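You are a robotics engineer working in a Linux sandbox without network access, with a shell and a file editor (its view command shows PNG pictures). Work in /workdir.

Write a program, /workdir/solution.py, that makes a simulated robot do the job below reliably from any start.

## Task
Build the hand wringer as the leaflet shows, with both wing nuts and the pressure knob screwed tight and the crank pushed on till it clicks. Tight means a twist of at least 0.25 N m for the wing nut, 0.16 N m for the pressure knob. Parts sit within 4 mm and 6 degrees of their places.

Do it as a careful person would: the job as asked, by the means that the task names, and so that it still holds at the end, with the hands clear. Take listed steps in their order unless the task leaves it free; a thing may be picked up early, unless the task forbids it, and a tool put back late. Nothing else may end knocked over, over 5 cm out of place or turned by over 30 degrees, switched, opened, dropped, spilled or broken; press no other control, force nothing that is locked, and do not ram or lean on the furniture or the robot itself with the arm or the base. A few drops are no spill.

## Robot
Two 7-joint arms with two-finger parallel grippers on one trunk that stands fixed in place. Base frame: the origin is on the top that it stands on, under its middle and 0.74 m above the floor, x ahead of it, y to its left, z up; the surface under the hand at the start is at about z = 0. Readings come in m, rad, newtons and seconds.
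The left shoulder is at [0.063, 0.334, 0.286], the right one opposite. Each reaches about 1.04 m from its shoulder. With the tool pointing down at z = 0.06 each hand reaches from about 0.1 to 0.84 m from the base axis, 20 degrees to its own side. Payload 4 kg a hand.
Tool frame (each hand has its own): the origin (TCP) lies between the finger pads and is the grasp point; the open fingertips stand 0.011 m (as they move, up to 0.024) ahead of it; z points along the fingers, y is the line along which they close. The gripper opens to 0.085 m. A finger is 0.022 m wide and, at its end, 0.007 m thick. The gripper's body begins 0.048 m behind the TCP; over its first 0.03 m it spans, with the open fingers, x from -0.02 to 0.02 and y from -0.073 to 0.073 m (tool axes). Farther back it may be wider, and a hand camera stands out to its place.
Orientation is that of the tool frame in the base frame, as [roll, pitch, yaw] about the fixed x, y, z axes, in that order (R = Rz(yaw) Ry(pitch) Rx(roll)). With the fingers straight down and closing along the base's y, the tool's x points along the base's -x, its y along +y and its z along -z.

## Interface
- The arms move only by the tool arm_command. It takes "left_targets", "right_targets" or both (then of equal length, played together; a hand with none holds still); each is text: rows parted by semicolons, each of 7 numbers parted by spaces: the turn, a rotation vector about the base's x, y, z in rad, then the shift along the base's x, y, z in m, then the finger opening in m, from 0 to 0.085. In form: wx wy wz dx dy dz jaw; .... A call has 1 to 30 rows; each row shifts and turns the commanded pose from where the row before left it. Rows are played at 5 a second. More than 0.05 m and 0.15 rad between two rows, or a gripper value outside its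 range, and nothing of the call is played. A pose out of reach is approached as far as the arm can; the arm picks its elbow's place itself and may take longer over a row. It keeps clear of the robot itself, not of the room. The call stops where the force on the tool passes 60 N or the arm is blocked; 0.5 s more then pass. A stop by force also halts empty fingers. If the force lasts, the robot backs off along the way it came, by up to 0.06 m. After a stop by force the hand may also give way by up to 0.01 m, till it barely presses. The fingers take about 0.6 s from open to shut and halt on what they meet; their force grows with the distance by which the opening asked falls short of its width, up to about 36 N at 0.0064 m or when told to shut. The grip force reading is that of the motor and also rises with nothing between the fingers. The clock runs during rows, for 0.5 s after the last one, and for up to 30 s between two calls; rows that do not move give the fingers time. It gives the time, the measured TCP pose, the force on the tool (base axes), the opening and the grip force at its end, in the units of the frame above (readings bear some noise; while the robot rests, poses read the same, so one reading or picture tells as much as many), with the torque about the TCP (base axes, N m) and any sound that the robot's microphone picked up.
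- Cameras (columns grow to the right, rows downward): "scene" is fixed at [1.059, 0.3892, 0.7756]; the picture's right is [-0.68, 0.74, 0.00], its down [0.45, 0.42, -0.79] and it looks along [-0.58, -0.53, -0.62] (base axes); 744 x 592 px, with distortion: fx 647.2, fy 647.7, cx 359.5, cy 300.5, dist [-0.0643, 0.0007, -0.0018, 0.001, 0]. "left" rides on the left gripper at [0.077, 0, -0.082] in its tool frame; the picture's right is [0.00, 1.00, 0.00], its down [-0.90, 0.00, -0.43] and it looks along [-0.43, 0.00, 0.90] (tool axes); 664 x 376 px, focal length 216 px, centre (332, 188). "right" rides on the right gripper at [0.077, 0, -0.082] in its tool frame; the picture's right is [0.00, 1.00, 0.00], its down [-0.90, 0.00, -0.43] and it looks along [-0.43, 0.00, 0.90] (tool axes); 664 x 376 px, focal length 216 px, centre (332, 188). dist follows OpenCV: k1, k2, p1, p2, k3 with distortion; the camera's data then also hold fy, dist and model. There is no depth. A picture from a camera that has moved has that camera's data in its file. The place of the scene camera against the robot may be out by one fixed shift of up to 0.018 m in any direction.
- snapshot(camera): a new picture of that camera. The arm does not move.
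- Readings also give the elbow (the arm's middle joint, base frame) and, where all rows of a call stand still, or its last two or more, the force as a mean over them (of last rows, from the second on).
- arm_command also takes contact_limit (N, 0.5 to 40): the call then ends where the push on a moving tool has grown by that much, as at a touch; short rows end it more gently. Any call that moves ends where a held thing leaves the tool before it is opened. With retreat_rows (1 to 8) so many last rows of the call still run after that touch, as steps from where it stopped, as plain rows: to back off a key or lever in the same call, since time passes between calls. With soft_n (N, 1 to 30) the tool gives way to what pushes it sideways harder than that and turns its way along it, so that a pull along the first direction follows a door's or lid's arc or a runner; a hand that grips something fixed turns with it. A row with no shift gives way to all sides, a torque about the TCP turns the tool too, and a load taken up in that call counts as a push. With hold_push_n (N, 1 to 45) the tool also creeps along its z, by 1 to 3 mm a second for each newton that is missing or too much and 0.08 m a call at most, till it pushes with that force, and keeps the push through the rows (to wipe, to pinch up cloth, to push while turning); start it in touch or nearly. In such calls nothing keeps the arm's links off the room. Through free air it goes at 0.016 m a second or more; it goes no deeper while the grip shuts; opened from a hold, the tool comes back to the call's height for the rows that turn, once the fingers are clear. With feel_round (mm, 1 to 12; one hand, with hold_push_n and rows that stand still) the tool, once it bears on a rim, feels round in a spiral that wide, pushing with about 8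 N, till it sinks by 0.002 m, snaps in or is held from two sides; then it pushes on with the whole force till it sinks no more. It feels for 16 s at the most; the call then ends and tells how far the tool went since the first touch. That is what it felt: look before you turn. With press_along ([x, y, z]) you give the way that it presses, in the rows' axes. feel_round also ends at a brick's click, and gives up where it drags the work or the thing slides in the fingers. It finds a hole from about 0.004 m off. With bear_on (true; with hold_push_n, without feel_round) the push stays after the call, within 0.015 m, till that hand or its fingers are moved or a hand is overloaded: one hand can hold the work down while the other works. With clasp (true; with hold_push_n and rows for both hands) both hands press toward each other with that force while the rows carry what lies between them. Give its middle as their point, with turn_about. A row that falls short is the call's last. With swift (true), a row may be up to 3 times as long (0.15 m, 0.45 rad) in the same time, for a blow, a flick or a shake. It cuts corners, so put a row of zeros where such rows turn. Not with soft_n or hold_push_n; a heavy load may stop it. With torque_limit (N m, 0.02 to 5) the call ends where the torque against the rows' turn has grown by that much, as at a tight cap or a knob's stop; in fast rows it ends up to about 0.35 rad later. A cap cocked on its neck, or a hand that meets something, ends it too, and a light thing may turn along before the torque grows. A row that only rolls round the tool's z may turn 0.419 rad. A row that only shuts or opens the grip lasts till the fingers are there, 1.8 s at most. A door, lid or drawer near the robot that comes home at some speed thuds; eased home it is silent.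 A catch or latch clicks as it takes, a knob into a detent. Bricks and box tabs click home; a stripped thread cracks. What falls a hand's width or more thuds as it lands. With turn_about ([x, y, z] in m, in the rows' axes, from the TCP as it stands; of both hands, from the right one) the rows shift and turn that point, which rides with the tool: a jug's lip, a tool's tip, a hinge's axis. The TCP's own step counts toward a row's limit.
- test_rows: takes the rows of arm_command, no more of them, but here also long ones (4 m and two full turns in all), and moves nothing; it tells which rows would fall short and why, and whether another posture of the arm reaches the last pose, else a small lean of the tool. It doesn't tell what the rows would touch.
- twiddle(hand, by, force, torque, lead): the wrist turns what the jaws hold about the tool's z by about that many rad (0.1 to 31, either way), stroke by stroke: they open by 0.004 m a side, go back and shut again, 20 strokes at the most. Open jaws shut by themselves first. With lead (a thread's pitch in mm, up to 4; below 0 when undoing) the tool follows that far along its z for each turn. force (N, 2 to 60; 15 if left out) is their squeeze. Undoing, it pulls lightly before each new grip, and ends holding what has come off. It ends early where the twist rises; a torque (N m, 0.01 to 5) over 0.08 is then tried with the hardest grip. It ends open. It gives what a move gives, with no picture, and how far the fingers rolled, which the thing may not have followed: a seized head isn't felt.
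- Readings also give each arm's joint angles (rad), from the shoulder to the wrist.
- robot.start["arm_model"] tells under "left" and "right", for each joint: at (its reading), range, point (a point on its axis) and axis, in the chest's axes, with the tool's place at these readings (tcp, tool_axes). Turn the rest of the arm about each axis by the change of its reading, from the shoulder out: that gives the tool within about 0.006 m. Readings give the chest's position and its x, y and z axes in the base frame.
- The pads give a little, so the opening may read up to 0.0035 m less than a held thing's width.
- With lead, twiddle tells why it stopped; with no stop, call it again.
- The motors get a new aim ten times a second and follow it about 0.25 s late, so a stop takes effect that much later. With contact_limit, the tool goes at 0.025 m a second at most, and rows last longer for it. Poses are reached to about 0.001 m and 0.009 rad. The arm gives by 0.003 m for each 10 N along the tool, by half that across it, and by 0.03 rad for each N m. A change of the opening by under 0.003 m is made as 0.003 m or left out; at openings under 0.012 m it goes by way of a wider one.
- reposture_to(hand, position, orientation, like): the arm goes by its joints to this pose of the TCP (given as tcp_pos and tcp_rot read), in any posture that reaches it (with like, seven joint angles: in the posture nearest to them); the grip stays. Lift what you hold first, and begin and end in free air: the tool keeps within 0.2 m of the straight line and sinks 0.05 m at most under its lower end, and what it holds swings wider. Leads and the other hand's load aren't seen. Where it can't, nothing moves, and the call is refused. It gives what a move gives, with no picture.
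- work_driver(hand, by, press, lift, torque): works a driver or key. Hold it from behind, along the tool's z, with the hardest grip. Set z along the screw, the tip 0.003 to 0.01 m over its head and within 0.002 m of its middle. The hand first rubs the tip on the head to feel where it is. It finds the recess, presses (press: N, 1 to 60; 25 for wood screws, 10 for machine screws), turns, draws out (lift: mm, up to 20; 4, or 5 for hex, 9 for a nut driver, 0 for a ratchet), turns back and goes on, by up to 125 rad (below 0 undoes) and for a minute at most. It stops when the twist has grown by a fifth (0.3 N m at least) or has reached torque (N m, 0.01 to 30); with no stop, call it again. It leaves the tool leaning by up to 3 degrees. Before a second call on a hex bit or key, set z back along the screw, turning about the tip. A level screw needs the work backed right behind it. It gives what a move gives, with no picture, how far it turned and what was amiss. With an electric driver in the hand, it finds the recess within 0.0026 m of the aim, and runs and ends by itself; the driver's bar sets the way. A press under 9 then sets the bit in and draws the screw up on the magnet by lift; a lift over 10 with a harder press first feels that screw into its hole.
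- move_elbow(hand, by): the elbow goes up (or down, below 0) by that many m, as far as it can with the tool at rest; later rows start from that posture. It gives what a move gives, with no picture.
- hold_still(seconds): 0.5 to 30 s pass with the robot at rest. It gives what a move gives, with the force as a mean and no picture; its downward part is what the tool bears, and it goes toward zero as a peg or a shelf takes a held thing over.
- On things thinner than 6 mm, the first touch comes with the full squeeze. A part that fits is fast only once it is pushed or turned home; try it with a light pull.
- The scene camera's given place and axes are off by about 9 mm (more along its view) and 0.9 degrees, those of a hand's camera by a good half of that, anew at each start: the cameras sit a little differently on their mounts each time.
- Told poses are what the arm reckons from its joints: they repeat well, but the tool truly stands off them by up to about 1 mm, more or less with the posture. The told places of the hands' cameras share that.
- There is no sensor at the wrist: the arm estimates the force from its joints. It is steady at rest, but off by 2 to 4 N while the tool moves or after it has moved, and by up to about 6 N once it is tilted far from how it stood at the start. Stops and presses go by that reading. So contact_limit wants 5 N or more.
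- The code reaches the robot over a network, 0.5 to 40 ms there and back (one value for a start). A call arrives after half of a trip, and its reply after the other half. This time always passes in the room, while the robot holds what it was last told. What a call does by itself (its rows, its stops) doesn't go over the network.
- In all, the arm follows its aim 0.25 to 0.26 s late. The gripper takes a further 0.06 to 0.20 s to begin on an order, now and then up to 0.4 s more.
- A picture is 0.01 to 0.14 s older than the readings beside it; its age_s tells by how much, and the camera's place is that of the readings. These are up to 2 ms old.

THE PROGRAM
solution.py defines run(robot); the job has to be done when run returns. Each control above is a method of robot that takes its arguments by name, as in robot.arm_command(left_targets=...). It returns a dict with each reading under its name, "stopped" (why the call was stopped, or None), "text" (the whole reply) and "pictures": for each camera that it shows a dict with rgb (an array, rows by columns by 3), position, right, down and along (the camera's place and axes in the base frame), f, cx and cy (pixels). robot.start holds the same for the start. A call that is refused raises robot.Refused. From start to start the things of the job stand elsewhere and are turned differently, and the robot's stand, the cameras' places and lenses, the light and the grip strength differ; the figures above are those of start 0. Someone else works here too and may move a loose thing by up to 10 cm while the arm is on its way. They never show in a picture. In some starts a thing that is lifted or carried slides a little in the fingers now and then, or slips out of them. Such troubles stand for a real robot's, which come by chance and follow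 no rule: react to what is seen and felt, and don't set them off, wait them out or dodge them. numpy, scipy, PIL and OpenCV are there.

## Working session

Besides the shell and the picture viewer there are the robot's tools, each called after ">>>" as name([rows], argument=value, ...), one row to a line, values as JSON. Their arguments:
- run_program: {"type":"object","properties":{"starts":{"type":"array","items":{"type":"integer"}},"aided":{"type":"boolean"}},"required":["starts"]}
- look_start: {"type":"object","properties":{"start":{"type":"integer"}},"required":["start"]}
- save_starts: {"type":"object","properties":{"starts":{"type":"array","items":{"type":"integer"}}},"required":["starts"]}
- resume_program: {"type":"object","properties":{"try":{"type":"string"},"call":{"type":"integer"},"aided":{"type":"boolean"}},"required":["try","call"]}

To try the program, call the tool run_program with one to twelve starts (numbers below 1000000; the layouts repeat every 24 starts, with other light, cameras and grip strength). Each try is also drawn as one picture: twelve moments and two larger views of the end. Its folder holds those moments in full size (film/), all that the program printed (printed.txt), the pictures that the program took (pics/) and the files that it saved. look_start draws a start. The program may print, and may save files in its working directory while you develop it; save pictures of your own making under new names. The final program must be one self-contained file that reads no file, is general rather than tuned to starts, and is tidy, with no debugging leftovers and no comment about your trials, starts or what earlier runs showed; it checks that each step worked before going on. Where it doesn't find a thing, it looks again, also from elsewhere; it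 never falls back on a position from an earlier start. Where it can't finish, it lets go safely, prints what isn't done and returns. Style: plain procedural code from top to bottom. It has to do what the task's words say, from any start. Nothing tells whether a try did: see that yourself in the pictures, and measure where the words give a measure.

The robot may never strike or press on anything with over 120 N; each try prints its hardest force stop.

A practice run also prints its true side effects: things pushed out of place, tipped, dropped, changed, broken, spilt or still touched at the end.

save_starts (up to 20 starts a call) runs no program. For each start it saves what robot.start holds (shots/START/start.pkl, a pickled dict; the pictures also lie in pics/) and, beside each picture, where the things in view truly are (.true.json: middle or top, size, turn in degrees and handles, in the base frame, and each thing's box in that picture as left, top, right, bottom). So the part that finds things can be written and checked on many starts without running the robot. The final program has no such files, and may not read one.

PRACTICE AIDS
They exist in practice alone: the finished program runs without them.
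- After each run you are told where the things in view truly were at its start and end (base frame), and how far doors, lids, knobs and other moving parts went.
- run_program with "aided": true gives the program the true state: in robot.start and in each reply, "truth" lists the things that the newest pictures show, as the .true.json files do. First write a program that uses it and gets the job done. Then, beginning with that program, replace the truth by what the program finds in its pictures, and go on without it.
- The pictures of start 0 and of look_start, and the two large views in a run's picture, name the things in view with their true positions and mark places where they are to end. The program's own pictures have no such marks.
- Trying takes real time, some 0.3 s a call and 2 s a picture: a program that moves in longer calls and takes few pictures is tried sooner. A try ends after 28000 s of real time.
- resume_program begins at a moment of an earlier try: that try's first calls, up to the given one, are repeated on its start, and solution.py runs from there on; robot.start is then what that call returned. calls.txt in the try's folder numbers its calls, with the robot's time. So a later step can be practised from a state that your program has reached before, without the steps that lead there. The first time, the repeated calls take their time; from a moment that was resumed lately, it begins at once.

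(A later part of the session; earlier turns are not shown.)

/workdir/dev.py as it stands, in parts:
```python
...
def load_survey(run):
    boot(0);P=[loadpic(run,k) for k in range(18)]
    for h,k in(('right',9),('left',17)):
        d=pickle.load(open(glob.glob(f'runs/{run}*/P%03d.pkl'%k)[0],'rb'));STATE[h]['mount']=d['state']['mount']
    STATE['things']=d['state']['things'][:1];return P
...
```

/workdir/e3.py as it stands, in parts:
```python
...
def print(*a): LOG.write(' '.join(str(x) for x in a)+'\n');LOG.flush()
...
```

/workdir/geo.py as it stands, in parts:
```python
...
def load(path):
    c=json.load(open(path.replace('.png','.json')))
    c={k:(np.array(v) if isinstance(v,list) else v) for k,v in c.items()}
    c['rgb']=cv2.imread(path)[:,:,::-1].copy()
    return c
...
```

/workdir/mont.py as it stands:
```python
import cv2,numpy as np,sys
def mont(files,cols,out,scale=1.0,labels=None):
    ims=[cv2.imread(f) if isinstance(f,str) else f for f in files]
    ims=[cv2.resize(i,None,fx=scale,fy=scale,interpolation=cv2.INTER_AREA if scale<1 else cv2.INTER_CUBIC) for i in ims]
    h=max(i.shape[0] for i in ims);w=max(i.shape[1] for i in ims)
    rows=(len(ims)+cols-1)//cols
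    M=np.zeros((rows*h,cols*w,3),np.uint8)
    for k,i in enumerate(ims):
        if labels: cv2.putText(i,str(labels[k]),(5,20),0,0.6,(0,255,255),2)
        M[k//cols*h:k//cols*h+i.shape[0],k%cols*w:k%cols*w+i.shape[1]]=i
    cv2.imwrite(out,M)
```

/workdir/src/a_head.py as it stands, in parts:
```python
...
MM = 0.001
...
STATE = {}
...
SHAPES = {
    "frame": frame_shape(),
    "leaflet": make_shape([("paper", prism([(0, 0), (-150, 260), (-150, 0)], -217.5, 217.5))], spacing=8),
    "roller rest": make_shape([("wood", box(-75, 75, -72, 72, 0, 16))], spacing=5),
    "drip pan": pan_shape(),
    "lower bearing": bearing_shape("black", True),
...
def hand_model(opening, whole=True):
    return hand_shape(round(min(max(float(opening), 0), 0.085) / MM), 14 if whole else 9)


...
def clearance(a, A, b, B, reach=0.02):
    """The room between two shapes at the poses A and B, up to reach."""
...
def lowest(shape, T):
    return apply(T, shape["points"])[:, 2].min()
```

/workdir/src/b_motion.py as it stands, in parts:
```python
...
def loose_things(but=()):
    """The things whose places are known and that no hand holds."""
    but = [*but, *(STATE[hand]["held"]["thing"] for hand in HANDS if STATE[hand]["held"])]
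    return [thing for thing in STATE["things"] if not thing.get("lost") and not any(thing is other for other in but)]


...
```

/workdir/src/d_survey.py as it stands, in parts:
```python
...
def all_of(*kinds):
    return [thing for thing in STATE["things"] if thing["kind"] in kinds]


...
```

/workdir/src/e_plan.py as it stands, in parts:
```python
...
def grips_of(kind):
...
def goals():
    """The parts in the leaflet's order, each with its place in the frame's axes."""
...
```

```bash
cd /workdir && cat src/d_survey.py
```

```text
# ---------------------------------------------------------------- looking about

def view_pose(target, far, heading, slant):
    """The tool's pose at which the camera sees target from so far, so many degrees off the upright."""
    return (pose(target) @ turn(Z, heading) @ turn(Y, -slant) @ shift(z=far) @ turn(Y, 13.5) @ DOWN
            @ pose(-CAMERA[:3, 3]))


def can_stand(hand, T, margin=0.02):
    """The posture for T if the hand has room there, else None."""
    joints = posture(hand, T, reading(hand, "joint angles"))
    free = joints is not None and links_clear(hand, joints, reading(other_hand(hand), "joint angles"))
    return joints if free and way_clear(hand, [T], margin, 0.01) else None


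def look_from(hand, poses):
    """Takes a picture from the first of these poses that the hand can get to; gives a list of one picture or none."""
    for T in poses:
        joints = can_stand(hand, T)
        if joints is not None and lowest(hand_model(STATE[hand]["jaw"]), T) > STATE["floor"]:
            travel(hand, T, joints)
            return [take_picture(hand)]
    return []


def look_down(hand, target, far, headings, slant=13.5):
    """Takes a picture of a place, from as nearly above it as the arm allows."""
    toward = unit((STATE[hand]["shoulder"] - target) * (1, 1, 0))
    return look_from(hand, [view_pose(target + step * toward, far, heading, slant)
                            for step in (0, 0.04, -0.04, 0.08, -0.08, 0.12, 0.18, 0.24, 0.32) for heading in headings])


def heading_of(direction):
    return np.degrees(np.arctan2(direction[1], direction[0]))


def find_frame():
    """Seeks the wringer's frame in front of the robot; gives its rough pose and the pictures taken."""
    pictures = []
    for x, y in ((0.35, -0.38), (0.35, -0.2), (0.55, -0.3), (0.35, -0.6), (0.35, 0), (0.2, -0.4)):
        pictures += look_down("right", np.array([x, y, 0]), 0.44, (90, 120, 60))
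        if len(pictures) < 2:
            continue
        found = []
        for T in sweep("frame", pictures, (0.4, -0.25), 0.45, [], 2):
            middle = apply(T, SHAPES["frame"]["middle"])
            poses = [about(middle, turn(Z, half + yaw)) @ T for half in (0, 180) for yaw in (-4, -2, 0, 2, 4)]
            found += match("frame", poses, pictures, [], 0.04)
        score, T = max(found, key=lambda pair: pair[0])
        log("frame", score, T[:3, 3], heading_of(T[:3, 0]))  # DEV
        if score > 0.6:
            return T, pictures
    raise RuntimeError("the wringer's frame wasn't found")


def survey():
    """Finds the frame, calibrates both hand cameras on it and takes pictures of the whole top."""
    park("left")
    rough, pictures = find_frame()
    frame = {"kind": "frame", "at": rough}
    STATE["things"].append(frame)
    front = heading_of(rough[:3, 0])
    for hand, side in (("right", -1), ("left", 1)):
        views = []
        for heading, slant in ((0, 0), (90, 25), (180, 10), (270, 25)):
            heading = front + 90 - side * heading + 180 * (side > 0)
            views += look_down(hand, apply(rough, (0.012, 0, 0.05)), 0.34, (heading, heading + 20, heading - 20), slant)
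        STATE[hand]["frame"], share = calibrate(hand, views, frame["at"])
        if share < 0.5:
            raise RuntimeError(f"the {hand} camera couldn't be calibrated")
        frame["at"] = STATE["right"]["frame"]
        for x, y in ((0.18, 0.1), (0.16, 0.3), (0.08, 0.48), (-0.05, 0.27)):
            heading = front + 90 * side
            views += look_down(hand, apply(rough, (x, side * y, 0)), 0.4, (heading, heading + 30, heading - 30))
        pictures += views
        park(hand)
    return pictures


def middle_of(thing):
    return apply(thing["at"], SHAPES[thing["kind"]]["middle"])


def all_of(*kinds):
    return [thing for thing in STATE["things"] if thing["kind"] in kinds]


def screens(*but):
    """The things that hide parts rather than bear them."""
    return [thing for thing in loose_things(but) if thing["kind"] not in ("feed board", "rack", "roller rest")]


def best_views(pictures, kind, T, blockers, count=3):
    """The pictures that show a thing at T most fully and most closely."""
    shape = SHAPES[kind]
    points = apply(T, shape["at"][::len(shape["at"]) // 25])
    merits = []
    for picture in pictures:
        C = camera(picture)
        local = apply(inv(C), points)
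        spots = pixels(picture, local)
        shown = (local[:, 2] > 0.03) & np.all((spots > 6) & (spots < np.subtract(picture["rgb"].shape[1::-1], 7)), 1)
        for other, B in picture["hands"] + models(blockers):
            shown &= ~hidden(other, apply(inv(B), points), apply(inv(B), C[:3, 3]))
        offset = C[:3, 3] - points.mean(0)
        merits.append(shown.mean() ** 3 * abs(offset[2]) / np.linalg.norm(offset) ** 2.5)
    return [pictures[i] for i in np.argsort(merits)[::-1][:count] if merits[i] > 0.15 * max(merits)]


def floors_under(kind, place):
    """The heights at which a thing over this place may rest."""
    floors = [0.0, FLOORS.get(kind, 0.0)]
    for thing in loose_things():
        if thing["kind"] not in (kind, "leaflet", "roller rest") and SHAPES[thing["kind"]]["radius"] > 0.06:
            spot = apply(inv(thing["at"]), place)[:2]
            floors += [0.001 + thing["at"][2, 3] if thing["kind"] == "drip pan" else high[2] + thing["at"][2, 3]
                       for low, high in SHAPES[thing["kind"]]["bounds"]
                       if np.all(spot > low[:2] - 0.008) and np.all(spot < high[:2] + 0.008)]
    return [floor for i, floor in enumerate(floors)
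            if floor < 0.03 and all(abs(floor - other) > 0.0045 for other in floors[:i])]


def examine(kind, rough, pictures, blockers):
    """Tries the ways in which a thing may lie near a rough pose; gives the best as a thing with its score."""
    shape = SHAPES[kind]
    middle = apply(rough, shape["middle"])
    views = best_views(pictures, kind, rough, blockers)
    if not views:
        return {"kind": kind, "at": rough, "score": 0.0}
    if shape["radius"] < 0.06:
        poses = [T for floor in floors_under(kind, middle) for T in rest_poses(kind, middle, floor, 16)]
    else:
        poses = [shift(z=floor - lowest(shape, rough)) @ about(middle, turn(Z, half + yaw)) @ rough
                 for floor in floors_under(kind, middle) for half in (0, 180) for yaw in (-4, -2, 0, 2, 4)]
    starts = []
    for _, T in match(kind, poses, views, blockers, 0.012):
        if len(starts) < 4 and all(angle(T, other) > 20 or distance(T, other) > 0.004 for other in starts):
            starts.append(T)
    return max((judge(kind, T, views, blockers) for T in starts), key=lambda thing: thing["score"])


def judge(kind, start, views, blockers):
    """Fits a pose to the pictures and scores it by colours, outline and edges."""
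    shape = SHAPES[kind]
    tip, sink = (0.04, 0.001) if shape["radius"] < 0.06 else (0.002, 0.0004)
    T, share = fit_pose(kind, start, views, blockers, (0.004, 0.004, sink, tip, tip, 0.15), (3, 2, 2, 1.5))
    afloat = max(0.0, abs(lowest(shape, T) - lowest(shape, start)) - 0.002)
    score = match(kind, [T], views, blockers, 0)[0][0] + share - 50 * afloat
    log("    judge", kind, apply(T, SHAPES[kind]["middle"]), T[2, :3], "%.0f" % heading_of(T[:3, 0]), "score %.2f share %.2f" % (score, share))  # DEV
    return {"kind": kind, "at": T, "score": score}


def overlap(a, b):
    """Whether two findings claim the same piece of the top."""
    return (np.linalg.norm((middle_of(a) - middle_of(b))[:2]) < 0.014
            or clearance(SHAPES[a["kind"]], a["at"], SHAPES[b["kind"]], b["at"], 0.001) < -0.005)


def find_leaflet(pictures, frame):
    shape = SHAPES["leaflet"]
    found = []
    for T in sweep("leaflet", pictures, middle_of(frame), 0.6, [frame], 3):
        if T[:3, 0] @ frame["at"][:3, 0] < 0:
            T = about(apply(T, shape["middle"]), turn(Z, 180)) @ T
        for slide in (-0.03, 0, 0.03):
            found.append(fit_pose("leaflet", T @ shift(y=slide), pictures, [frame], (0.02, 0.02, 1e-4, 1e-4, 1e-4, 0.05),
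                                  (12, 8, 5, 3, 2)))
    T, share = max(found, key=lambda pair: pair[1])
    return {"kind": "leaflet", "at": T, "score": share}


def find_rack(pictures, blockers):
    """Finds the rack under the two washers."""
    first, second = (middle_of(washer) for washer in all_of("washer"))
    found = []
    for a, b in ((first, second), (second, first)):
        T = pose((a + b) * (0.5, 0.5, 0)) @ turn(Z, heading_of(b - a) - 90) @ shift(y=0.03515)
        views = best_views(pictures, "rack", T, blockers, 4)
        found += [judge("rack", T, views, blockers)] if views else []
    return max(found, key=lambda thing: thing["score"])


COUNTS = ({"top bar": 1, "lower roller": 1, "upper roller": 1, "leaf spring": 1, "drip pan": 1, "feed board": 1},
          {"lower bearing": 2, "upper bearing": 2, "washer": 2, "wing nut": 2, "pressure knob": 1, "crank": 1})


def take_stock(pictures):
    """Finds the parts that aren't known yet in the pictures, the long ones first."""
    frame = all_of("frame")[0]
    for counts in COUNTS:
        blockers = screens()
        found = []
        for kind, count in counts.items():
            if len(all_of(kind)) < count:
                places = sweep(kind, pictures, apply(frame["at"], (0.05, 0, 0)), 0.66, blockers, count + 2)
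                found += [examine(kind, T, pictures, blockers) for T in places]
        for thing in sorted(found, key=lambda thing: -thing["score"]):
            log("  found", thing["kind"], middle_of(thing), "%.2f" % thing["score"])  # DEV
            if (len(all_of(thing["kind"])) < counts[thing["kind"]] and thing["score"] > 0.8
                    and not any(overlap(thing, other) for other in STATE["things"])):
                STATE["things"].append(thing)


def map_the_top():
    """Finds the frame, the leaflet, every part and what the parts lie on."""
    pictures = survey()
    frame = all_of("frame")[0]
    STATE["things"].append(find_leaflet([p for p in pictures if p["hand"] == "right"], frame))
    STATE["floor"] = 0.06
    take_stock(pictures)
    missing = [kind for counts in COUNTS for kind, count in counts.items() if len(all_of(kind)) < count]
    if missing:
        raise RuntimeError("not found: " + ", ".join(missing))
    STATE["things"].append(find_rack(pictures, all_of("frame", "leaflet")))
    lower, upper = (thing["at"] for thing in all_of("lower roller") + all_of("upper roller"))
    STATE["things"].append({"kind": "roller rest",
                            "at": pose((lower + upper)[:3, 3] * (0.5, 0.5, 0)) @ turn(Z, heading_of(lower[:3, 0]))})
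    STATE["top"] = ConvexHull([middle_of(thing)[:2] for thing in STATE["things"] if thing["kind"] != "leaflet"]).equations


def refind(thing, pictures, reach):
    """Seeks a thing within reach of where it was; tells whether it was found."""
    kind, blockers = thing["kind"], screens(thing)
    places = [thing["at"]] if lowest(SHAPES[kind], thing["at"]) < 0.03 else []
    for T in sweep(kind, pictures, middle_of(thing), reach, blockers, 2):
        if not places or np.linalg.norm((apply(T, SHAPES[kind]["middle"]) - middle_of(thing))[:2]) > 0.008:
            places.append(T)
    found = [examine(kind, T, pictures, blockers) for T in places]
    found = [one for one in found if one["score"] > 1.25 and not any(overlap(one, other) for other in blockers)]
    if found:
        best = max(found, key=lambda one: one["score"] - np.linalg.norm(middle_of(one) - middle_of(thing)))
        log("refound", kind, "%.2f" % best["score"], "moved", (middle_of(best) - middle_of(thing)) / MM, "%.1f" % angle(best["at"], thing["at"]), "low %.1f" % (lowest(SHAPES[kind], best["at"]) / MM))  # DEV
        thing.update(best, lost=False)
    return bool(found)
```

```bash
cd /workdir && cat src/e_plan.py src/y_run.py src/z_dev.py dev.py t6.py
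```

```text
# ---------------------------------------------------------------- choosing grips

def fan(centre, closing, width, pointing, angles, bites, cost=0.0, use="", gaps=(7, 3.5)):
    """Grips that close on centre along one line, the fingers pointing as given and turned about it by the angles.

    A bite is how far the fingertips reach past centre, a gap how far each pad stands off before it closes.
    """
    grips = []
    for degrees, bite, gap, side in itertools.product(angles, bites, gaps, (1, -1)):
        z, y = apply(turn(closing, degrees), pointing), side * closing
        place = np.array(centre) * MM + z * (bite * MM - fingertip(width * MM))
        grips.append({"at": pose(place, np.array([np.cross(y, z), y, z]).T), "width": width * MM, "use": use,
                      "opening": (width + 2 * gap) * MM, "cost": cost + 0.3 * bites.index(bite) + 0.8 * gaps.index(gap)})
    return grips


def along_fans(offsets, height, width, bite, balance=0):
    """Grips across a long part, best near its point of balance."""
    return [grip for y in offsets
            for grip in fan((0, y, height), X, width, -Z, (0, -15, 15, -30, 30), (bite,), abs(y - balance) / 40)]


@functools.cache
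def grips_of(kind):
    around = range(0, 360, 45)
    if "bearing" in kind:
        grips = [grip for x in (0, 6, -6) for grip in fan((x, 0, 13), Y, 29.6, -Z, (*around, 20, -20), (1, 5), abs(x) / 60)]
        grips += [grip for y in (9, -9) for grip in fan((0, y, 13), X, 37, -Z, around, (3,), 1.5, "carry")]
    elif "roller" in kind:
        grips = along_fans((0, 14, -14, 25, -25), 0, 40, 7, 8 * (kind == "lower roller"))
    elif kind == "drip pan":
        grips = along_fans((14, -14, 25, -25), 15, 57.6, 6) + along_fans((55, -55), 15, 57.6, 6)
    elif kind == "leaf spring":
        grips = along_fans((0, 20, -20), 17, 24, 8)
    elif kind == "top bar":
        grips = along_fans((0, 30, -30), 6, 56, 4)
    elif kind == "feed board":
        grips = along_fans((0, 50, -50, 80, -80), 5.3, 44, 3.5)
        grips += [grip for y in (0, 35, -35, 65, -65)
                  for grip in fan((11, y, 5.35), Z, 10.7, -X, (0, 30, -30, 45, -45, 60, -60, 70, -70), (11,), gaps=(7,))]
    elif kind == "washer":
        grips = fan((0, 0, 1.25), Y, 22.2, -Z, (0,), (4.5, 0.8))
    elif kind == "wing nut":
        grips = fan((0, 0, 6), Y, 18, -Z, (0,), (4,), use="screw") + fan((0, 0, 6), Y, 18, -Z, around[1:], (3,), 0.5)
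        grips += fan((0, 0, 16.5), X, 37.5, -Z, around, (4,), 1)
    elif kind == "pressure knob":
        grips = fan((0, 0, 42), Y, 34, -Z, (0,), (9,), use="screw")
        grips += fan((0, 0, 42), Y, 34, -Z, (*around[1:], 35, -35, 58, -58), (5,), 0.5)
    else:
        grips = fan((0, 18.5, 0), Z, 25, X, (*around, 20, -20, 160, 200), (7,))
        grips += fan((0, 12, 0), X, 25, -Z, around, (6,))
        grips += [grip for closing, pointing in ((Z, X), (X, Z))
                  for grip in fan((0, 40, -55), closing, 19, pointing, around, (5,), 2, "carry")]
    return [grip for grip in grips
            if clearance(hand_model(grip["width"] + 0.003), grip["at"], SHAPES[kind], np.eye(4), 0.001) > 0.0003]


def likenesses(kind):
    """The turns after which a part looks the same."""
    count = {"washer": 12, "pressure knob": 12, "lower roller": 1, "crank": 1}.get(kind, 2)
    return [turn(Z, 360 * i / count) for i in range(count)]


def place_at(T, rise=0.04, way=Z, short=0.0, use=None, others=None):
    """A place for a part: its pose, the way out of it and how far, and how far short of it the part may be let go."""
    return {"poses": others or [(0.0, T)], "at": T, "rise": rise, "way": way, "short": short, "use": use}


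def fits(grip, T, place, things):
    """What it costs to hold a part at T with this grip, and how far short of T the hand has to stop; None if it can't."""
    hand, opened = T @ grip["at"], hand_model(grip["opening"])
    tilt = between(hand[:3, 2], -Z)
    if tilt > 92 or lowest(hand_model(grip["width"]), hand) < 0.0003 or lowest(opened, hand) < 0.0003:
        return None
    for short in np.arange(0, place["short"] + 1e-6, 0.002):
        end = pose(short * place["way"]) @ hand
        if not is_clear(opened, end, 0.0012, things):
            continue
        path = line(end, pose(place["rise"] * place["way"]) @ hand, 0.025) + line(end, end @ shift(z=-0.06), 0.025)
        if not all(is_clear(opened, B, 0.0012, things) for B in path):
            return None
        tight = sum(not is_clear(opened, end, margin, things) for margin in (0.003, 0.006))
        return (tilt / 40) ** 2 + 0.5 * tight + 50 * short, short
    return None


def stances(kind, place, things, hands=HANDS, grips=None):
    """For each hand and grip, the cheapest way to hold a part at this place: {(hand, grip's number): stance}."""
    found = {}
    for number, grip in enumerate(grips_of(kind)) if grips is None else grips:
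        if place["use"] is not None and grip["use"] != place["use"]:
            continue
        for (extra, base), likeness in itertools.product(place["poses"], likenesses(kind)):
            T = base @ likeness
            end = T @ grip["at"]
            if end[2, 2] > 0.04:
                continue
            room = False
            for hand in hands:
                q, strain = postures(hand, end)
                ends = (end @ shift(z=-0.075), pose(place["rise"] * place["way"]) @ end)
                if not len(q) or not all(len(postures(hand, B)[0]) for B in ends):
                    continue
                room = fits(grip, T, place, things) if room is False else room
                joints = next((q[i] for i in strain.argsort()[:12] if room and links_clear(hand, q[i])), None)
                if joints is not None:
                    cost = extra + room[0] + 0.4 * strain.min() + 0.5 * (0.7 - joints[3]).clip(0)
                    if cost < found.get((hand, number), {"cost": np.inf})["cost"]:
                        found[hand, number] = {"hand": hand, "grip": grip, "at": T, "cost": cost, "short": room[1],
                                               "joints": joints, "place": place}
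    return found


def cheapest_pair(starts, ends):
    """The cheapest grip that serves at both ends of a move, as (cost, stance at the start, stance at the end)."""
    pairs = [(starts[key]["cost"] + ends[key]["cost"] + ends[key]["grip"]["cost"] + 0.7 * (key[0] == "left"),
              starts[key], ends[key]) for key in starts if key in ends]
    return min(pairs, key=lambda pair: pair[0], default=None)


def free_spots(thing, room):
    """Places on the top with so much room round them, those near the thing and the frame first."""
    frame = all_of("frame")[0]["at"]
    spots = apply(frame, [(x, y, 0) for x in np.arange(-0.2, 0.31, 0.02) for y in np.arange(-0.5, 0.51, 0.02)])
    spots = spots[(spots[:, :2] @ STATE["top"][:, :2].T + STATE["top"][:, 2]).max(1) < -0.01]
    for other in loose_things([thing]):
        low, high = SHAPES[other["kind"]]["points"].min(0), SHAPES[other["kind"]]["points"].max(0)
        local = apply(inv(other["at"]), spots + 0.01 * Z)
        spots = spots[np.linalg.norm(local - local.clip(low, high), axis=1) > room + 0.03 * (high[2] > 0.1)]
    order_by = np.linalg.norm(spots - middle_of(thing), axis=1) + 1.5 * np.linalg.norm(spots - frame[:3, 3], axis=1)
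    chosen = []
    for spot in spots[order_by.argsort()]:
        if all(np.linalg.norm(spot - other) > 0.07 for other in chosen):
            chosen.append(spot)
    return chosen[:4]


def only(kind, found):
    return [(number, grips_of(kind)[number]) for number in sorted({number for _, number in found})]


def lies_on(kind, down, found):
    """Whether one of these grips clears the top when the part lies with this direction down."""
    T = resting(kind, down, (0, 0, 0), 0)
    return [number for (number, grip), likeness in itertools.product(only(kind, found), likenesses(kind))
            if (T @ likeness @ grip["at"])[2, 2] < -0.5 and fits(grip, T @ likeness, place_at(T), [])]


def plan_stopover(thing, starts, ends):
    """A place at which to set a part down so that it can be taken with a better grip, or by the other hand."""
    kind, things = thing["kind"], loose_things([thing])
    shape = SHAPES[kind]
    places = []
    if kind == "pressure knob":
        places.append((place_at(all_of("rack")[0]["at"] @ shift(0, 0.0581, 0.0105), 0.034, short=0.002), True))
    downs = [down for down, _ in RESTS[kind]]
    downs = [down for down in downs if lies_on(kind, down, starts)]
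    onward = [down for down in downs if ends is None or lies_on(kind, down, ends)]
    if not onward:
        now = -thing["at"][2, :3]
        onward = [down for down in downs if between(down, now) > 60][:1]
    spots = free_spots(thing, shape["radius"] + 0.04) or free_spots(thing, min(shape["radius"] + 0.02, 0.06))
    for spot, down, yaw in itertools.product(spots, onward, range(0, 360, 45)):
        T = resting(kind, down, spot, yaw)
        if is_clear(shape, T, 0.015, things):
            places.append((place_at(T, short=0.004), ends is not None and bool(lies_on(kind, down, ends))))
    found = []
    for place, last in places:
        pair = cheapest_pair(starts, stances(kind, place, things, {hand for hand, _ in starts}, only(kind, starts)))
        after = pair and last and cheapest_pair(stances(kind, place, things, HANDS, only(kind, ends)), ends)
        if pair and (after or not last):
            found.append((pair[0] + (after[0] if last else 20), *pair[1:]))
            if len(found) > 3 or (last and kind == "pressure knob"):
                break
    return min(found, key=lambda pair: pair[0], default=None)


def plan_handover(thing, starts, ends):
    """A pose in the air at which one hand can take a part from the other: (first stance, giving, taking, last stance)."""
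    pairs = sorted(((a["cost"] + a["grip"]["cost"] + b["cost"] + b["grip"]["cost"], a, b) for a in starts.values()
                    for b in ends.values() if a["hand"] != b["hand"]), key=lambda pair: pair[0])
    for _, first, last in pairs[:150]:
        for likeness in likenesses(thing["kind"]):
            give, take = likeness @ first["grip"]["at"], last["grip"]["at"]
            giver, taker = hand_model(first["grip"]["opening"]), hand_model(last["grip"]["opening"])
            if any(clearance(giver, give @ shift(z=-a), taker, take @ shift(z=-b), 0.012) < 0.012
                   for a, b in ((0, 0), (0, 0.03), (0, 0.07), (0.03, 0), (0.07, 0))):
                continue
            options = []
            for x, y, yaw in itertools.product((0.4, 0.5), (-0.1, 0.05, 0.2), range(0, 360, 30)):
                T = shift(x, y, 0.3) @ turn(Z, yaw) @ DOWN @ inv(give)
                ways = [postures(stance["hand"], T @ grip @ shift(z=-back))
                        for back in (0, 0.075) for stance, grip in ((first, give), (last, take))]
                if all(len(q) for q, _ in ways):
                    a, b = (q[strain.argmin()] for q, strain in ways[:2])
                    if links_clear(first["hand"], a, b) and links_clear(last["hand"], b, a):
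                        options.append((sum(strain.min() for _, strain in ways), T, a, b))
            if options:
                _, T, a, b = min(options, key=lambda option: option[0])
                return first, {**first, "at": T @ likeness, "joints": a}, {**last, "at": T, "joints": b}, last
    return None


def plan_move(thing, goal):
    """The stances of the next move toward the goal; the last one's place is the goal if the move gets there."""
    kind, things = thing["kind"], loose_things([thing])
    starts = stances(kind, place_at(thing["at"]), things)
    ends = goal and stances(kind, goal, things)
    log("plan", kind, len(starts), ends and len(ends))  # DEV
    if not starts:
        return None
    if goal and not ends:
        raise RuntimeError(f"no hand can get the {kind} to its place")
    pair = goal and cheapest_pair(starts, ends)
    if not pair and kind == "feed board" and goal:
        stages = plan_handover(thing, starts, ends)
        if stages:
            return stages
    pair = pair or plan_stopover(thing, starts, ends)
    if not pair:
        raise RuntimeError(f"no grip was found that brings the {kind} to its place")
    return pair[1:]


def goals():
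    """The parts in the leaflet's order, each with its place in the frame's axes."""
    def at(x, y, z, hover, **options):
        return place_at(frame @ shift(x * MM, y * MM, z * MM), (hover - z) * MM, **{"use": "", **options})

    frame = all_of("frame")[0]["at"]
    crank = frame @ shift(0, 0.148, 0.076)
    return [("drip pan", at(0, 0, 15.1, 175)),
            *(("lower bearing", at(0, y, 55.6, 173, short=0.04)) for y in (-112.1, 112.1)),
            ("lower roller", at(0, 0, 76, 180)),
            ("upper roller", at(0, 0, 116, 180)),
            *(("upper bearing", at(0, y, 110.5, 173, short=0.006)) for y in (-112.1, 112.1)),
            ("leaf spring", at(0, 0, 136.5, 173)),
            ("top bar", at(0, 0, 164.7, 202)),
            *(("washer", at(-19 * side, 112 * side, 176.7, 202, short=0.008)) for side in (-1, 1)),
            *(("wing nut", at(-19 * side, 112 * side, 179.2, 202, use="screw")) for side in (-1, 1)),
            ("pressure knob", at(0, 0, 161, 193, use="screw")),
            ("feed board", at(56, 0, 80.7, 104)),
            ("crank", place_at(crank, 0.025, frame[:3, 1], use="",
                               others=[(abs(a) / 90, crank @ turn(Y, a)) for a in (0, 45, -45, 68, -68, 90, -90)]))]


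def run(robot):
    STATE.clear()
    STATE.update(robot=robot, reading=robot.start, things=[], floor=0.275)
    for hand in HANDS:
        set_up_arm(hand)
    survey()
    print("done", STATE["reading"]["clock"], time.process_time())


import pickle, time  # DEV
np.set_printoptions(precision=3, suppress=True, linewidth=220)  # DEV
LOG = []  # DEV
def log(*a):  # DEV
    if not LOG: LOG.append(open("log.txt", "w"))  # DEV
    LOG[0].write(" ".join(str(x) for x in a) + "\n"); LOG[0].flush()  # DEV
def keep_picture(hand, shot, picture):  # DEV
    n = STATE["count"] = STATE.get("count", -1) + 1  # DEV
    picture["number"] = n  # DEV
    state = {"things": [{"kind": t["kind"], "at": t["at"]} for t in STATE["things"]], "mount": STATE[hand]["mount"]}  # DEV
    reading = {k: v for k, v in STATE["reading"].items() if k not in ("pictures", "text", "truth", "arm_model")}  # DEV
    shot = dict(shot); shot["rgb"] = cv2.imencode(".png", shot["rgb"])[1]  # DEV
    pickle.dump({"hand": hand, "shot": shot, "reading": reading, "state": state}, open("P%03d.pkl" % n, "wb"))  # DEV
    log("picture", n, hand, "cam-aim", (picture["tool"][:3, 3] - STATE[hand]["aim"][:3, 3]) / MM, "cam-tcp", (picture["tool"][:3, 3] - tool(hand)[:3, 3]) / MM)  # DEV
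import glob,os,sys
for f in sorted(glob.glob('/workdir/src/*.py')): exec(compile(open(f).read(),f,'exec'))
from mont import mont
VERB=[False]
def log(*a):
    if VERB[0]:print(*a)
def boot(i=0):
    STATE.clear();STATE['reading']=pickle.load(open(f'shots/{i%24}/start.pkl','rb'));STATE['things']=[]
    for h in HANDS:set_up_arm(h)
def oldpic(f,hand='right'):
    c=pickle.load(open(f,'rb'));p=read_picture(hand,c);p['hands']=p['hands'][HANDS.index(hand):][:1];return p
def loadpic(run,n,state=False):
    d=pickle.load(open(glob.glob(f'runs/{run}*/P%03d.pkl'%n)[0],'rb'));d['shot']['rgb']=cv2.imdecode(d['shot']['rgb'],1)
    STATE['reading']={**STATE['reading'],**d['reading']}
    if state:STATE['things']=d['state']['things'];STATE[d['hand']]['mount']=d['state']['mount']
    p=read_picture(d['hand'],d['shot']);p['number']=n;return p
def draw(p,items,s=2,roi=None,C=None,gain=1.3,pad=12):
    C=camera(p) if C is None else C
    im=(255*(p['rgb'][:,:,::-1]/255.)**(1/gain)).astype(np.uint8)
    im=cv2.resize(im,None,fx=s,fy=s,interpolation=cv2.INTER_CUBIC);U=[]
    items=[(SHAPES[k] if isinstance(k,str) else k,T) for k,T in items]
    for shape,T in items:
        i=visible_edges(p,shape,T,C,[])
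        if not len(i):continue
        d=shape['tangent'][i]*shape['length'][i][:,None]*0.25
        A,B=(pixels(p,apply(inv(C)@T,shape['at'][i]+k*d)) for k in(-1,1));U.append(A)
        for a,b in zip(A,B):cv2.line(im,tuple((((a+.5)*s-.5)*16).astype(int)),tuple((((b+.5)*s-.5)*16).astype(int)),(255,0,255),1,cv2.LINE_AA,4)
    if roi=='auto' and U:
        U=np.vstack(U);lo=np.maximum(U.min(0)-pad,0).astype(int);hi=(U.max(0)+pad).astype(int);roi=(*lo,*(hi-lo))
    if roi and roi!='auto': im=im[roi[1]*s:(roi[1]+roi[3])*s,roi[0]*s:(roi[0]+roi[2])*s]
    return np.ascontiguousarray(im)
def yaw_of(T):return np.degrees(np.arctan2(T[1,0],T[0,0]))
def load_survey(run):
    boot(0);P=[loadpic(run,k) for k in range(18)]
    for h,k in(('right',9),('left',17)):
        d=pickle.load(open(glob.glob(f'runs/{run}*/P%03d.pkl'%k)[0],'rb'));STATE[h]['mount']=d['state']['mount']
    STATE['things']=d['state']['things'][:1];return P
def ray(p,u,v):
    C=camera(p);return C[:3,3],C[:3,:3]@np.linalg.solve(p['lens'],[u,v,1])
def onz(p,u,v,z=0):
    o,d=ray(p,u,v);return o+d*(z-o[2])/d[2]
exec(open('dev.py').read())
import re
for run in sys.argv[1:]:
    f='v/%s.state'%run
    P=load_survey(run)
    if os.path.exists(f): STATE['things'],STATE['top']=pickle.load(open(f,'rb'))
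    else:
        survey=lambda:P;t=time.time();map_the_top();print('map',time.time()-t);pickle.dump((STATE['things'],STATE['top']),open(f,'wb'))
    print(run)
    for kind,goal in goals():
        th=[t for t in all_of(kind) if not t.get('fitted')][0]
        for leg in range(4):
            t=time.time()
            try: st=plan_move(th,goal)
            except RuntimeError as e: print('  ',kind,e);break
            if st is None: print('  ',kind,'BLOCKED');break
            a,b=st[0],st[-1];g=a['grip']
            print('  ',kind,[s['hand'][0] for s in st],'tilt',[round(between((s['at']@s['grip']['at'])[:3,2],-Z)) for s in st],'cost %.1f %.1f %.1f short %.0f'%(a['cost'],g['cost'],b['cost'],b['short']/MM),(g['at'][:3,3]/MM).round(),'' if b['place'] is goal else 'via %s'%b['at'][:3,3],'%.1fs'%(time.time()-t))
            th['at']=b['at']
            if b['place'] is goal:break
        th['at']=goal['at'];th['fitted']=True
```

```bash
cd /workdir && cat tr.py mont.py t5.py && ls runs v | head -80
```

```text
import json,glob,pickle
def truth(i):
    out=[]
    for c in ('scene','left','right'):
        for t in json.load(open(f'shots/{i}/pics/000_{c}.true.json'))['things']:
            if not any(o['name']==t['name'] and o['centre']==t['centre'] for o in out): out.append(t)
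    return out
import cv2,numpy as np,sys
def mont(files,cols,out,scale=1.0,labels=None):
    ims=[cv2.imread(f) if isinstance(f,str) else f for f in files]
    ims=[cv2.resize(i,None,fx=scale,fy=scale,interpolation=cv2.INTER_AREA if scale<1 else cv2.INTER_CUBIC) for i in ims]
    h=max(i.shape[0] for i in ims);w=max(i.shape[1] for i in ims)
    rows=(len(ims)+cols-1)//cols
    M=np.zeros((rows*h,cols*w,3),np.uint8)
    for k,i in enumerate(ims):
        if labels: cv2.putText(i,str(labels[k]),(5,20),0,0.6,(0,255,255),2)
        M[k//cols*h:k//cols*h+i.shape[0],k%cols*w:k%cols*w+i.shape[1]]=i
    cv2.imwrite(out,M)
exec(open('dev.py').read())
from tr import truth
import re
NAME={'wringer washer':'washer','wringer crank':'crank'}
L=[]
def log(*a):L.append(' '.join(map(str,a)))
for run in sys.argv[1:]:
    P=load_survey(run);n=int(re.findall(r'start(\d+)',run)[0]);t=time.time();L.clear()
    fr=STATE['things'][0];lf=find_leaflet(P[:10],fr);STATE['things'].append(lf);t1=time.time()-t
    take_stock(P)
    if len(all_of('washer'))==2:STATE['things'].append(find_rack(P,all_of('frame','leaflet')))
    out=[]
    for t_ in truth(n%24):
        k=NAME.get(t_['name'],t_['name']);c=all_of(k)
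        if not c:out.append(k+' MISSING');continue
        th=min(c,key=lambda x:np.linalg.norm(middle_of(x)-t_['centre']));e=np.linalg.norm(middle_of(th)-t_['centre'])/MM
        out.append('%s %.0f(%.2f)%s'%(k[:7],e,th['score'],'!!!' if e>4 else ''))
    print(run,'%.1f %.1fs'%(t1,time.time()-t),'leaflet %.2f'%lf['score'],(inv(fr['at'])@lf['at'])[:2,3],'rack',[round(r['score'],2) for r in all_of('rack')],'; '.join(out))
    open('v/%s.txt'%run,'w').write('\n'.join(L))
    mont([draw(P[k],[(t['kind'],t['at']) for t in STATE['things']],2,(60,0,540,290)) for k in(4,7,14,15)],2,'v/%s.png'%run,0.9)
runs:
003_start0
004_start0
005_start0
006_start24
007_start29
007_start30
007_start39
007_start41
007_start44
007_start45

v:
006_start24.png
006_start24.state
006_start24.txt
007_start29.png
007_start29.txt
007_start30.png
007_start30.txt
007_start39.png
007_start39.txt
007_start41.png
007_start41.txt
007_start44.png
007_start44.txt
007_start45.png
007_start45.txt
a.png
b.png
lay.png
m0.png
m1.png
m2.png
m3.png
```

View /workdir/start0/pics/000_scene.png

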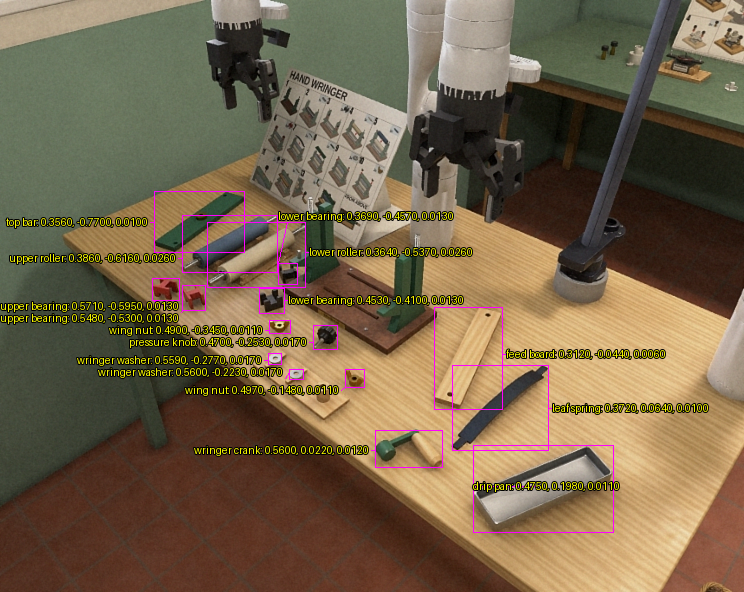

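```bash
cd /workdir && cat > t7.py <<'EOF'
exec(open('dev.py').read())
run='006_start24'
P=load_survey(run);STATE['things'],STATE['top']=pickle.load(open('v/%s.state'%run,'rb'))
G=goals()
def why(kind,grip,T,things):
    hand=T@grip['at'];op=hand_model(grip['opening'])
    return 'low %.1f'%(lowest(hand_model(grip['width']),hand)/MM),[(t['kind'],round(clearance(op,hand,SHAPES[t['kind']],t['at'],0.006)/MM,1)) for t in things if clearance(op,hand,SHAPES[t['kind']],t['at'],0.006)<0.006]
for i,(kind,goal) in enumerate(G):
    th=[t for t in all_of(kind) if not t.get('fitted')][0]
    print(kind,len(grips_of(kind)))
    things=loose_things([th])
    for g in grips_of(kind):
        if (goal['at']@g['at'])[2,2]<-0.99 and g['use']==goal['use'] and g['at'][1,1]+g['at'][0,1]>0 and kind in('upper bearing','top bar','pressure knob','lower bearing','leaf spring'):
            print('   ',(g['at'][:3,3]/MM).round(1),round(g['opening']/MM),'goal',why(kind,g,goal['at'],things),'start',why(kind,g,th['at'],things))
    th['at']=goal['at'];th['fitted']=True
EOF
python3 t7.py
```

```text
drip pan 120
lower bearing 304
    [ 0.   0.  35.7] 44 goal ('low 67.1', [('frame', np.float64(-14.4))]) start ('low 11.2', [('frame', np.float64(2.8))])
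    [ 0.   0.  35.7] 37 goal ('low 67.1', [('frame', np.float64(-14.4))]) start ('low 11.2', [('frame', np.float64(3.1))])
    [ 0.   0.  31.7] 44 goal ('low 63.1', [('frame', np.float64(-18.4))]) start ('low 7.2', [('frame', np.float64(2.8))])
    [ 0.   0.  31.7] 37 goal ('low 63.1', [('frame', np.float64(-18.4))]) start ('low 7.2', [('frame', np.float64(3.1))])
    [ 6.   0.  35.7] 44 goal ('low 67.2', [('frame', np.float64(-17.6))]) start ('low 11.2', [('frame', np.float64(-1.8))])
    [ 6.   0.  35.7] 37 goal ('low 67.2', [('frame', np.float64(-17.6))]) start ('low 11.2', [('frame', np.float64(-1.2))])
    [ 6.   0.  31.7] 44 goal ('low 63.2', [('frame', np.float64(-18.4))]) start ('low 7.2', [('frame', np.float64(-1.8))])
    [ 6.   0.  31.7] 37 goal ('low 63.2', [('frame', np.float64(-18.4))]) start ('low 7.2', [('frame', np.float64(-1.2))])
    [-6.   0.  35.7] 44 goal ('low 67.1', [('frame', np.float64(-17.6))]) start ('low 11.2', [])
    [-6.   0.  35.7] 37 goal ('low 67.1', [('frame', np.float64(-17.6))]) start ('low 11.2', [])
    [-6.   0.  31.7] 44 goal ('low 63.1', [('frame', np.float64(-18.0))]) start ('low 7.2', [])
    [-6.   0.  31.7] 37 goal ('low 63.1', [('frame', np.float64(-18.0))]) start ('low 7.2', [])
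lower bearing 304
    [ 0.   0.  35.7] 44 goal ('low 67.5', [('frame', np.float64(-14.4))]) start ('low 13.2', [])
    [ 0.   0.  35.7] 37 goal ('low 67.5', [('frame', np.float64(-14.4))]) start ('low 13.2', [])
    [ 0.   0.  31.7] 44 goal ('low 63.5', [('frame', np.float64(-18.4))]) start ('low 9.2', [])
    [ 0.   0.  31.7] 37 goal ('low 63.5', [('frame', np.float64(-18.4))]) start ('low 9.2', [])
    [ 6.   0.  35.7] 44 goal ('low 67.5', [('frame', np.float64(-17.6))]) start ('low 13.2', [])
    [ 6.   0.  35.7] 37 goal ('low 67.5', [('frame', np.float64(-17.6))]) start ('low 13.2', [])
    [ 6.   0.  31.7] 44 goal ('low 63.5', [('frame', np.float64(-18.0))]) start ('low 9.2', [])
    [ 6.   0.  31.7] 37 goal ('low 63.5', [('frame', np.float64(-18.0))]) start ('low 9.2', [])
    [-6.   0.  35.7] 44 goal ('low 67.5', [('frame', np.float64(-17.6))]) start ('low 13.2', [])
    [-6.   0.  35.7] 37 goal ('low 67.5', [('frame', np.float64(-17.6))]) start ('low 13.2', [])
    [-6.   0.  31.7] 44 goal ('low 63.5', [('frame', np.float64(-18.4))]) start ('low 9.2', [])
    [-6.   0.  31.7] 37 goal ('low 63.5', [('frame', np.float64(-18.4))]) start ('low 9.2', [])
lower roller 100
upper roller 100
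upper bearing 304
    [ 0.   0.  35.7] 44 goal ('low 122.0', [('frame', np.float64(0.6)), ('upper roller', np.float64(-9.9))]) start ('low 10.2', [])
    [ 0.   0.  35.7] 37 goal ('low 122.0', [('frame', np.float64(0.6)), ('upper roller', np.float64(-6.4))]) start ('low 10.2', [])
    [ 0.   0.  31.7] 44 goal ('low 118.0', [('frame', np.float64(-0.1)), ('upper roller', np.float64(-9.9))]) start ('low 6.2', [])
    [ 0.   0.  31.7] 37 goal ('low 118.0', [('frame', np.float64(-0.1)), ('upper roller', np.float64(-10.3))]) start ('low 6.2', [])
    [ 6.   0.  35.7] 44 goal ('low 122.1', [('frame', np.float64(-0.5)), ('upper roller', np.float64(-9.9))]) start ('low 10.2', [])
    [ 6.   0.  35.7] 37 goal ('low 122.1', [('frame', np.float64(-0.5)), ('upper roller', np.float64(-6.5))]) start ('low 10.2', [])
    [ 6.   0.  31.7] 44 goal ('low 118.1', [('frame', np.float64(-4.5)), ('upper roller', np.float64(-9.9))]) start ('low 6.2', [])
    [ 6.   0.  31.7] 37 goal ('low 118.1', [('frame', np.float64(-4.5)), ('upper roller', np.float64(-10.4))]) start ('low 6.2', [])
    [-6.   0.  35.7] 44 goal ('low 122.0', [('upper roller', np.float64(-9.9))]) start ('low 10.2', [])
    [-6.   0.  35.7] 37 goal ('low 122.0', [('upper roller', np.float64(-6.5))]) start ('low 10.2', [])
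    [-6.   0.  31.7] 44 goal ('low 118.0', [('frame', np.float64(5.8)), ('upper roller', np.float64(-9.9))]) start ('low 6.2', [])
    [-6.   0.  31.7] 37 goal ('low 118.0', [('frame', np.float64(5.8)), ('upper roller', np.float64(-10.4))]) start ('low 6.2', [])
upper bearing 304
    [ 0.   0.  35.7] 44 goal ('low 122.4', [('frame', np.float64(0.6)), ('upper roller', np.float64(-9.9))]) start ('low 10.9', [])
    [ 0.   0.  35.7] 37 goal ('low 122.4', [('frame', np.float64(0.6)), ('upper roller', np.float64(-6.4))]) start ('low 10.9', [])
    [ 0.   0.  31.7] 44 goal ('low 118.4', [('frame', np.float64(-0.1)), ('upper roller', np.float64(-9.9))]) start ('low 6.9', [])
    [ 0.   0.  31.7] 37 goal ('low 118.4', [('frame', np.float64(-0.1)), ('upper roller', np.float64(-10.3))]) start ('low 6.9', [])
    [ 6.   0.  35.7] 44 goal ('low 122.4', [('upper roller', np.float64(-9.9))]) start ('low 10.8', [])
    [ 6.   0.  35.7] 37 goal ('low 122.4', [('upper roller', np.float64(-6.5))]) start ('low 10.8', [])
    [ 6.   0.  31.7] 44 goal ('low 118.4', [('frame', np.float64(5.8)), ('upper roller', np.float64(-9.9))]) start ('low 6.8', [])
    [ 6.   0.  31.7] 37 goal ('low 118.4', [('frame', np.float64(5.8)), ('upper roller', np.float64(-10.4))]) start ('low 6.8', [])
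    [-6.   0.  35.7] 44 goal ('low 122.4', [('frame', np.float64(-0.5)), ('upper roller', np.float64(-9.9))]) start ('low 10.9', [])
    [-6.   0.  35.7] 37 goal ('low 122.4', [('frame', np.float64(-0.5)), ('upper roller', np.float64(-6.5))]) start ('low 10.9', [])
    [-6.   0.  31.7] 44 goal ('low 118.4', [('frame', np.float64(-4.5)), ('upper roller', np.float64(-9.9))]) start ('low 6.9', [])
    [-6.   0.  31.7] 37 goal ('low 118.4', [('frame', np.float64(-4.5)), ('upper roller', np.float64(-10.4))]) start ('low 6.9', [])
leaf spring 60
    [ 0.   0.  33.1] 38 goal ('low 145.2', []) start ('low 9.0', [])
    [ 0.   0.  33.1] 31 goal ('low 145.2', []) start ('low 9.0', [])
    [ 0.  20.  33.1] 38 goal ('low 145.2', []) start ('low 9.0', [])
    [ 0.  20.  33.1] 31 goal ('low 145.2', []) start ('low 9.0', [])
    [  0.  -20.   33.1] 38 goal ('low 145.2', []) start ('low 9.0', [])
    [  0.  -20.   33.1] 31 goal ('low 145.2', []) start ('low 9.0', [])
top bar 60
    [ 0.   0.  21.9] 70 goal ('low 166.4', []) start ('low 1.5', [])
    [ 0.   0.  21.9] 63 goal ('low 166.4', []) start ('low 1.5', [])
    [ 0.  30.  21.9] 70 goal ('low 166.4', []) start ('low 1.5', [])
    [ 0.  30.  21.9] 63 goal ('low 166.4', []) start ('low 1.5', [])
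    [  0.  -30.   21.9] 70 goal ('low 166.3', []) start ('low 1.5', [])
    [  0.  -30.   21.9] 63 goal ('low 166.3', []) start ('low 1.5', [])
washer 8
washer 8
wing nut 64
wing nut 64
pressure knob 48
    [ 0.   0.  56.3] 48 goal ('low 193.7', []) start ('low -38.3', [('frame', np.float64(-24.0)), ('lower roller', np.float64(-18.0)), ('upper roller', np.float64(-11.5)), ('drip pan', np.float64(-16.6))])
    [ 0.   0.  56.3] 41 goal ('low 193.7', []) start ('low -38.3', [('frame', np.float64(-24.0)), ('lower roller', np.float64(-18.0)), ('upper roller', np.float64(-11.5)), ('drip pan', np.float64(-16.6))])
feed board 152
crank 88
```

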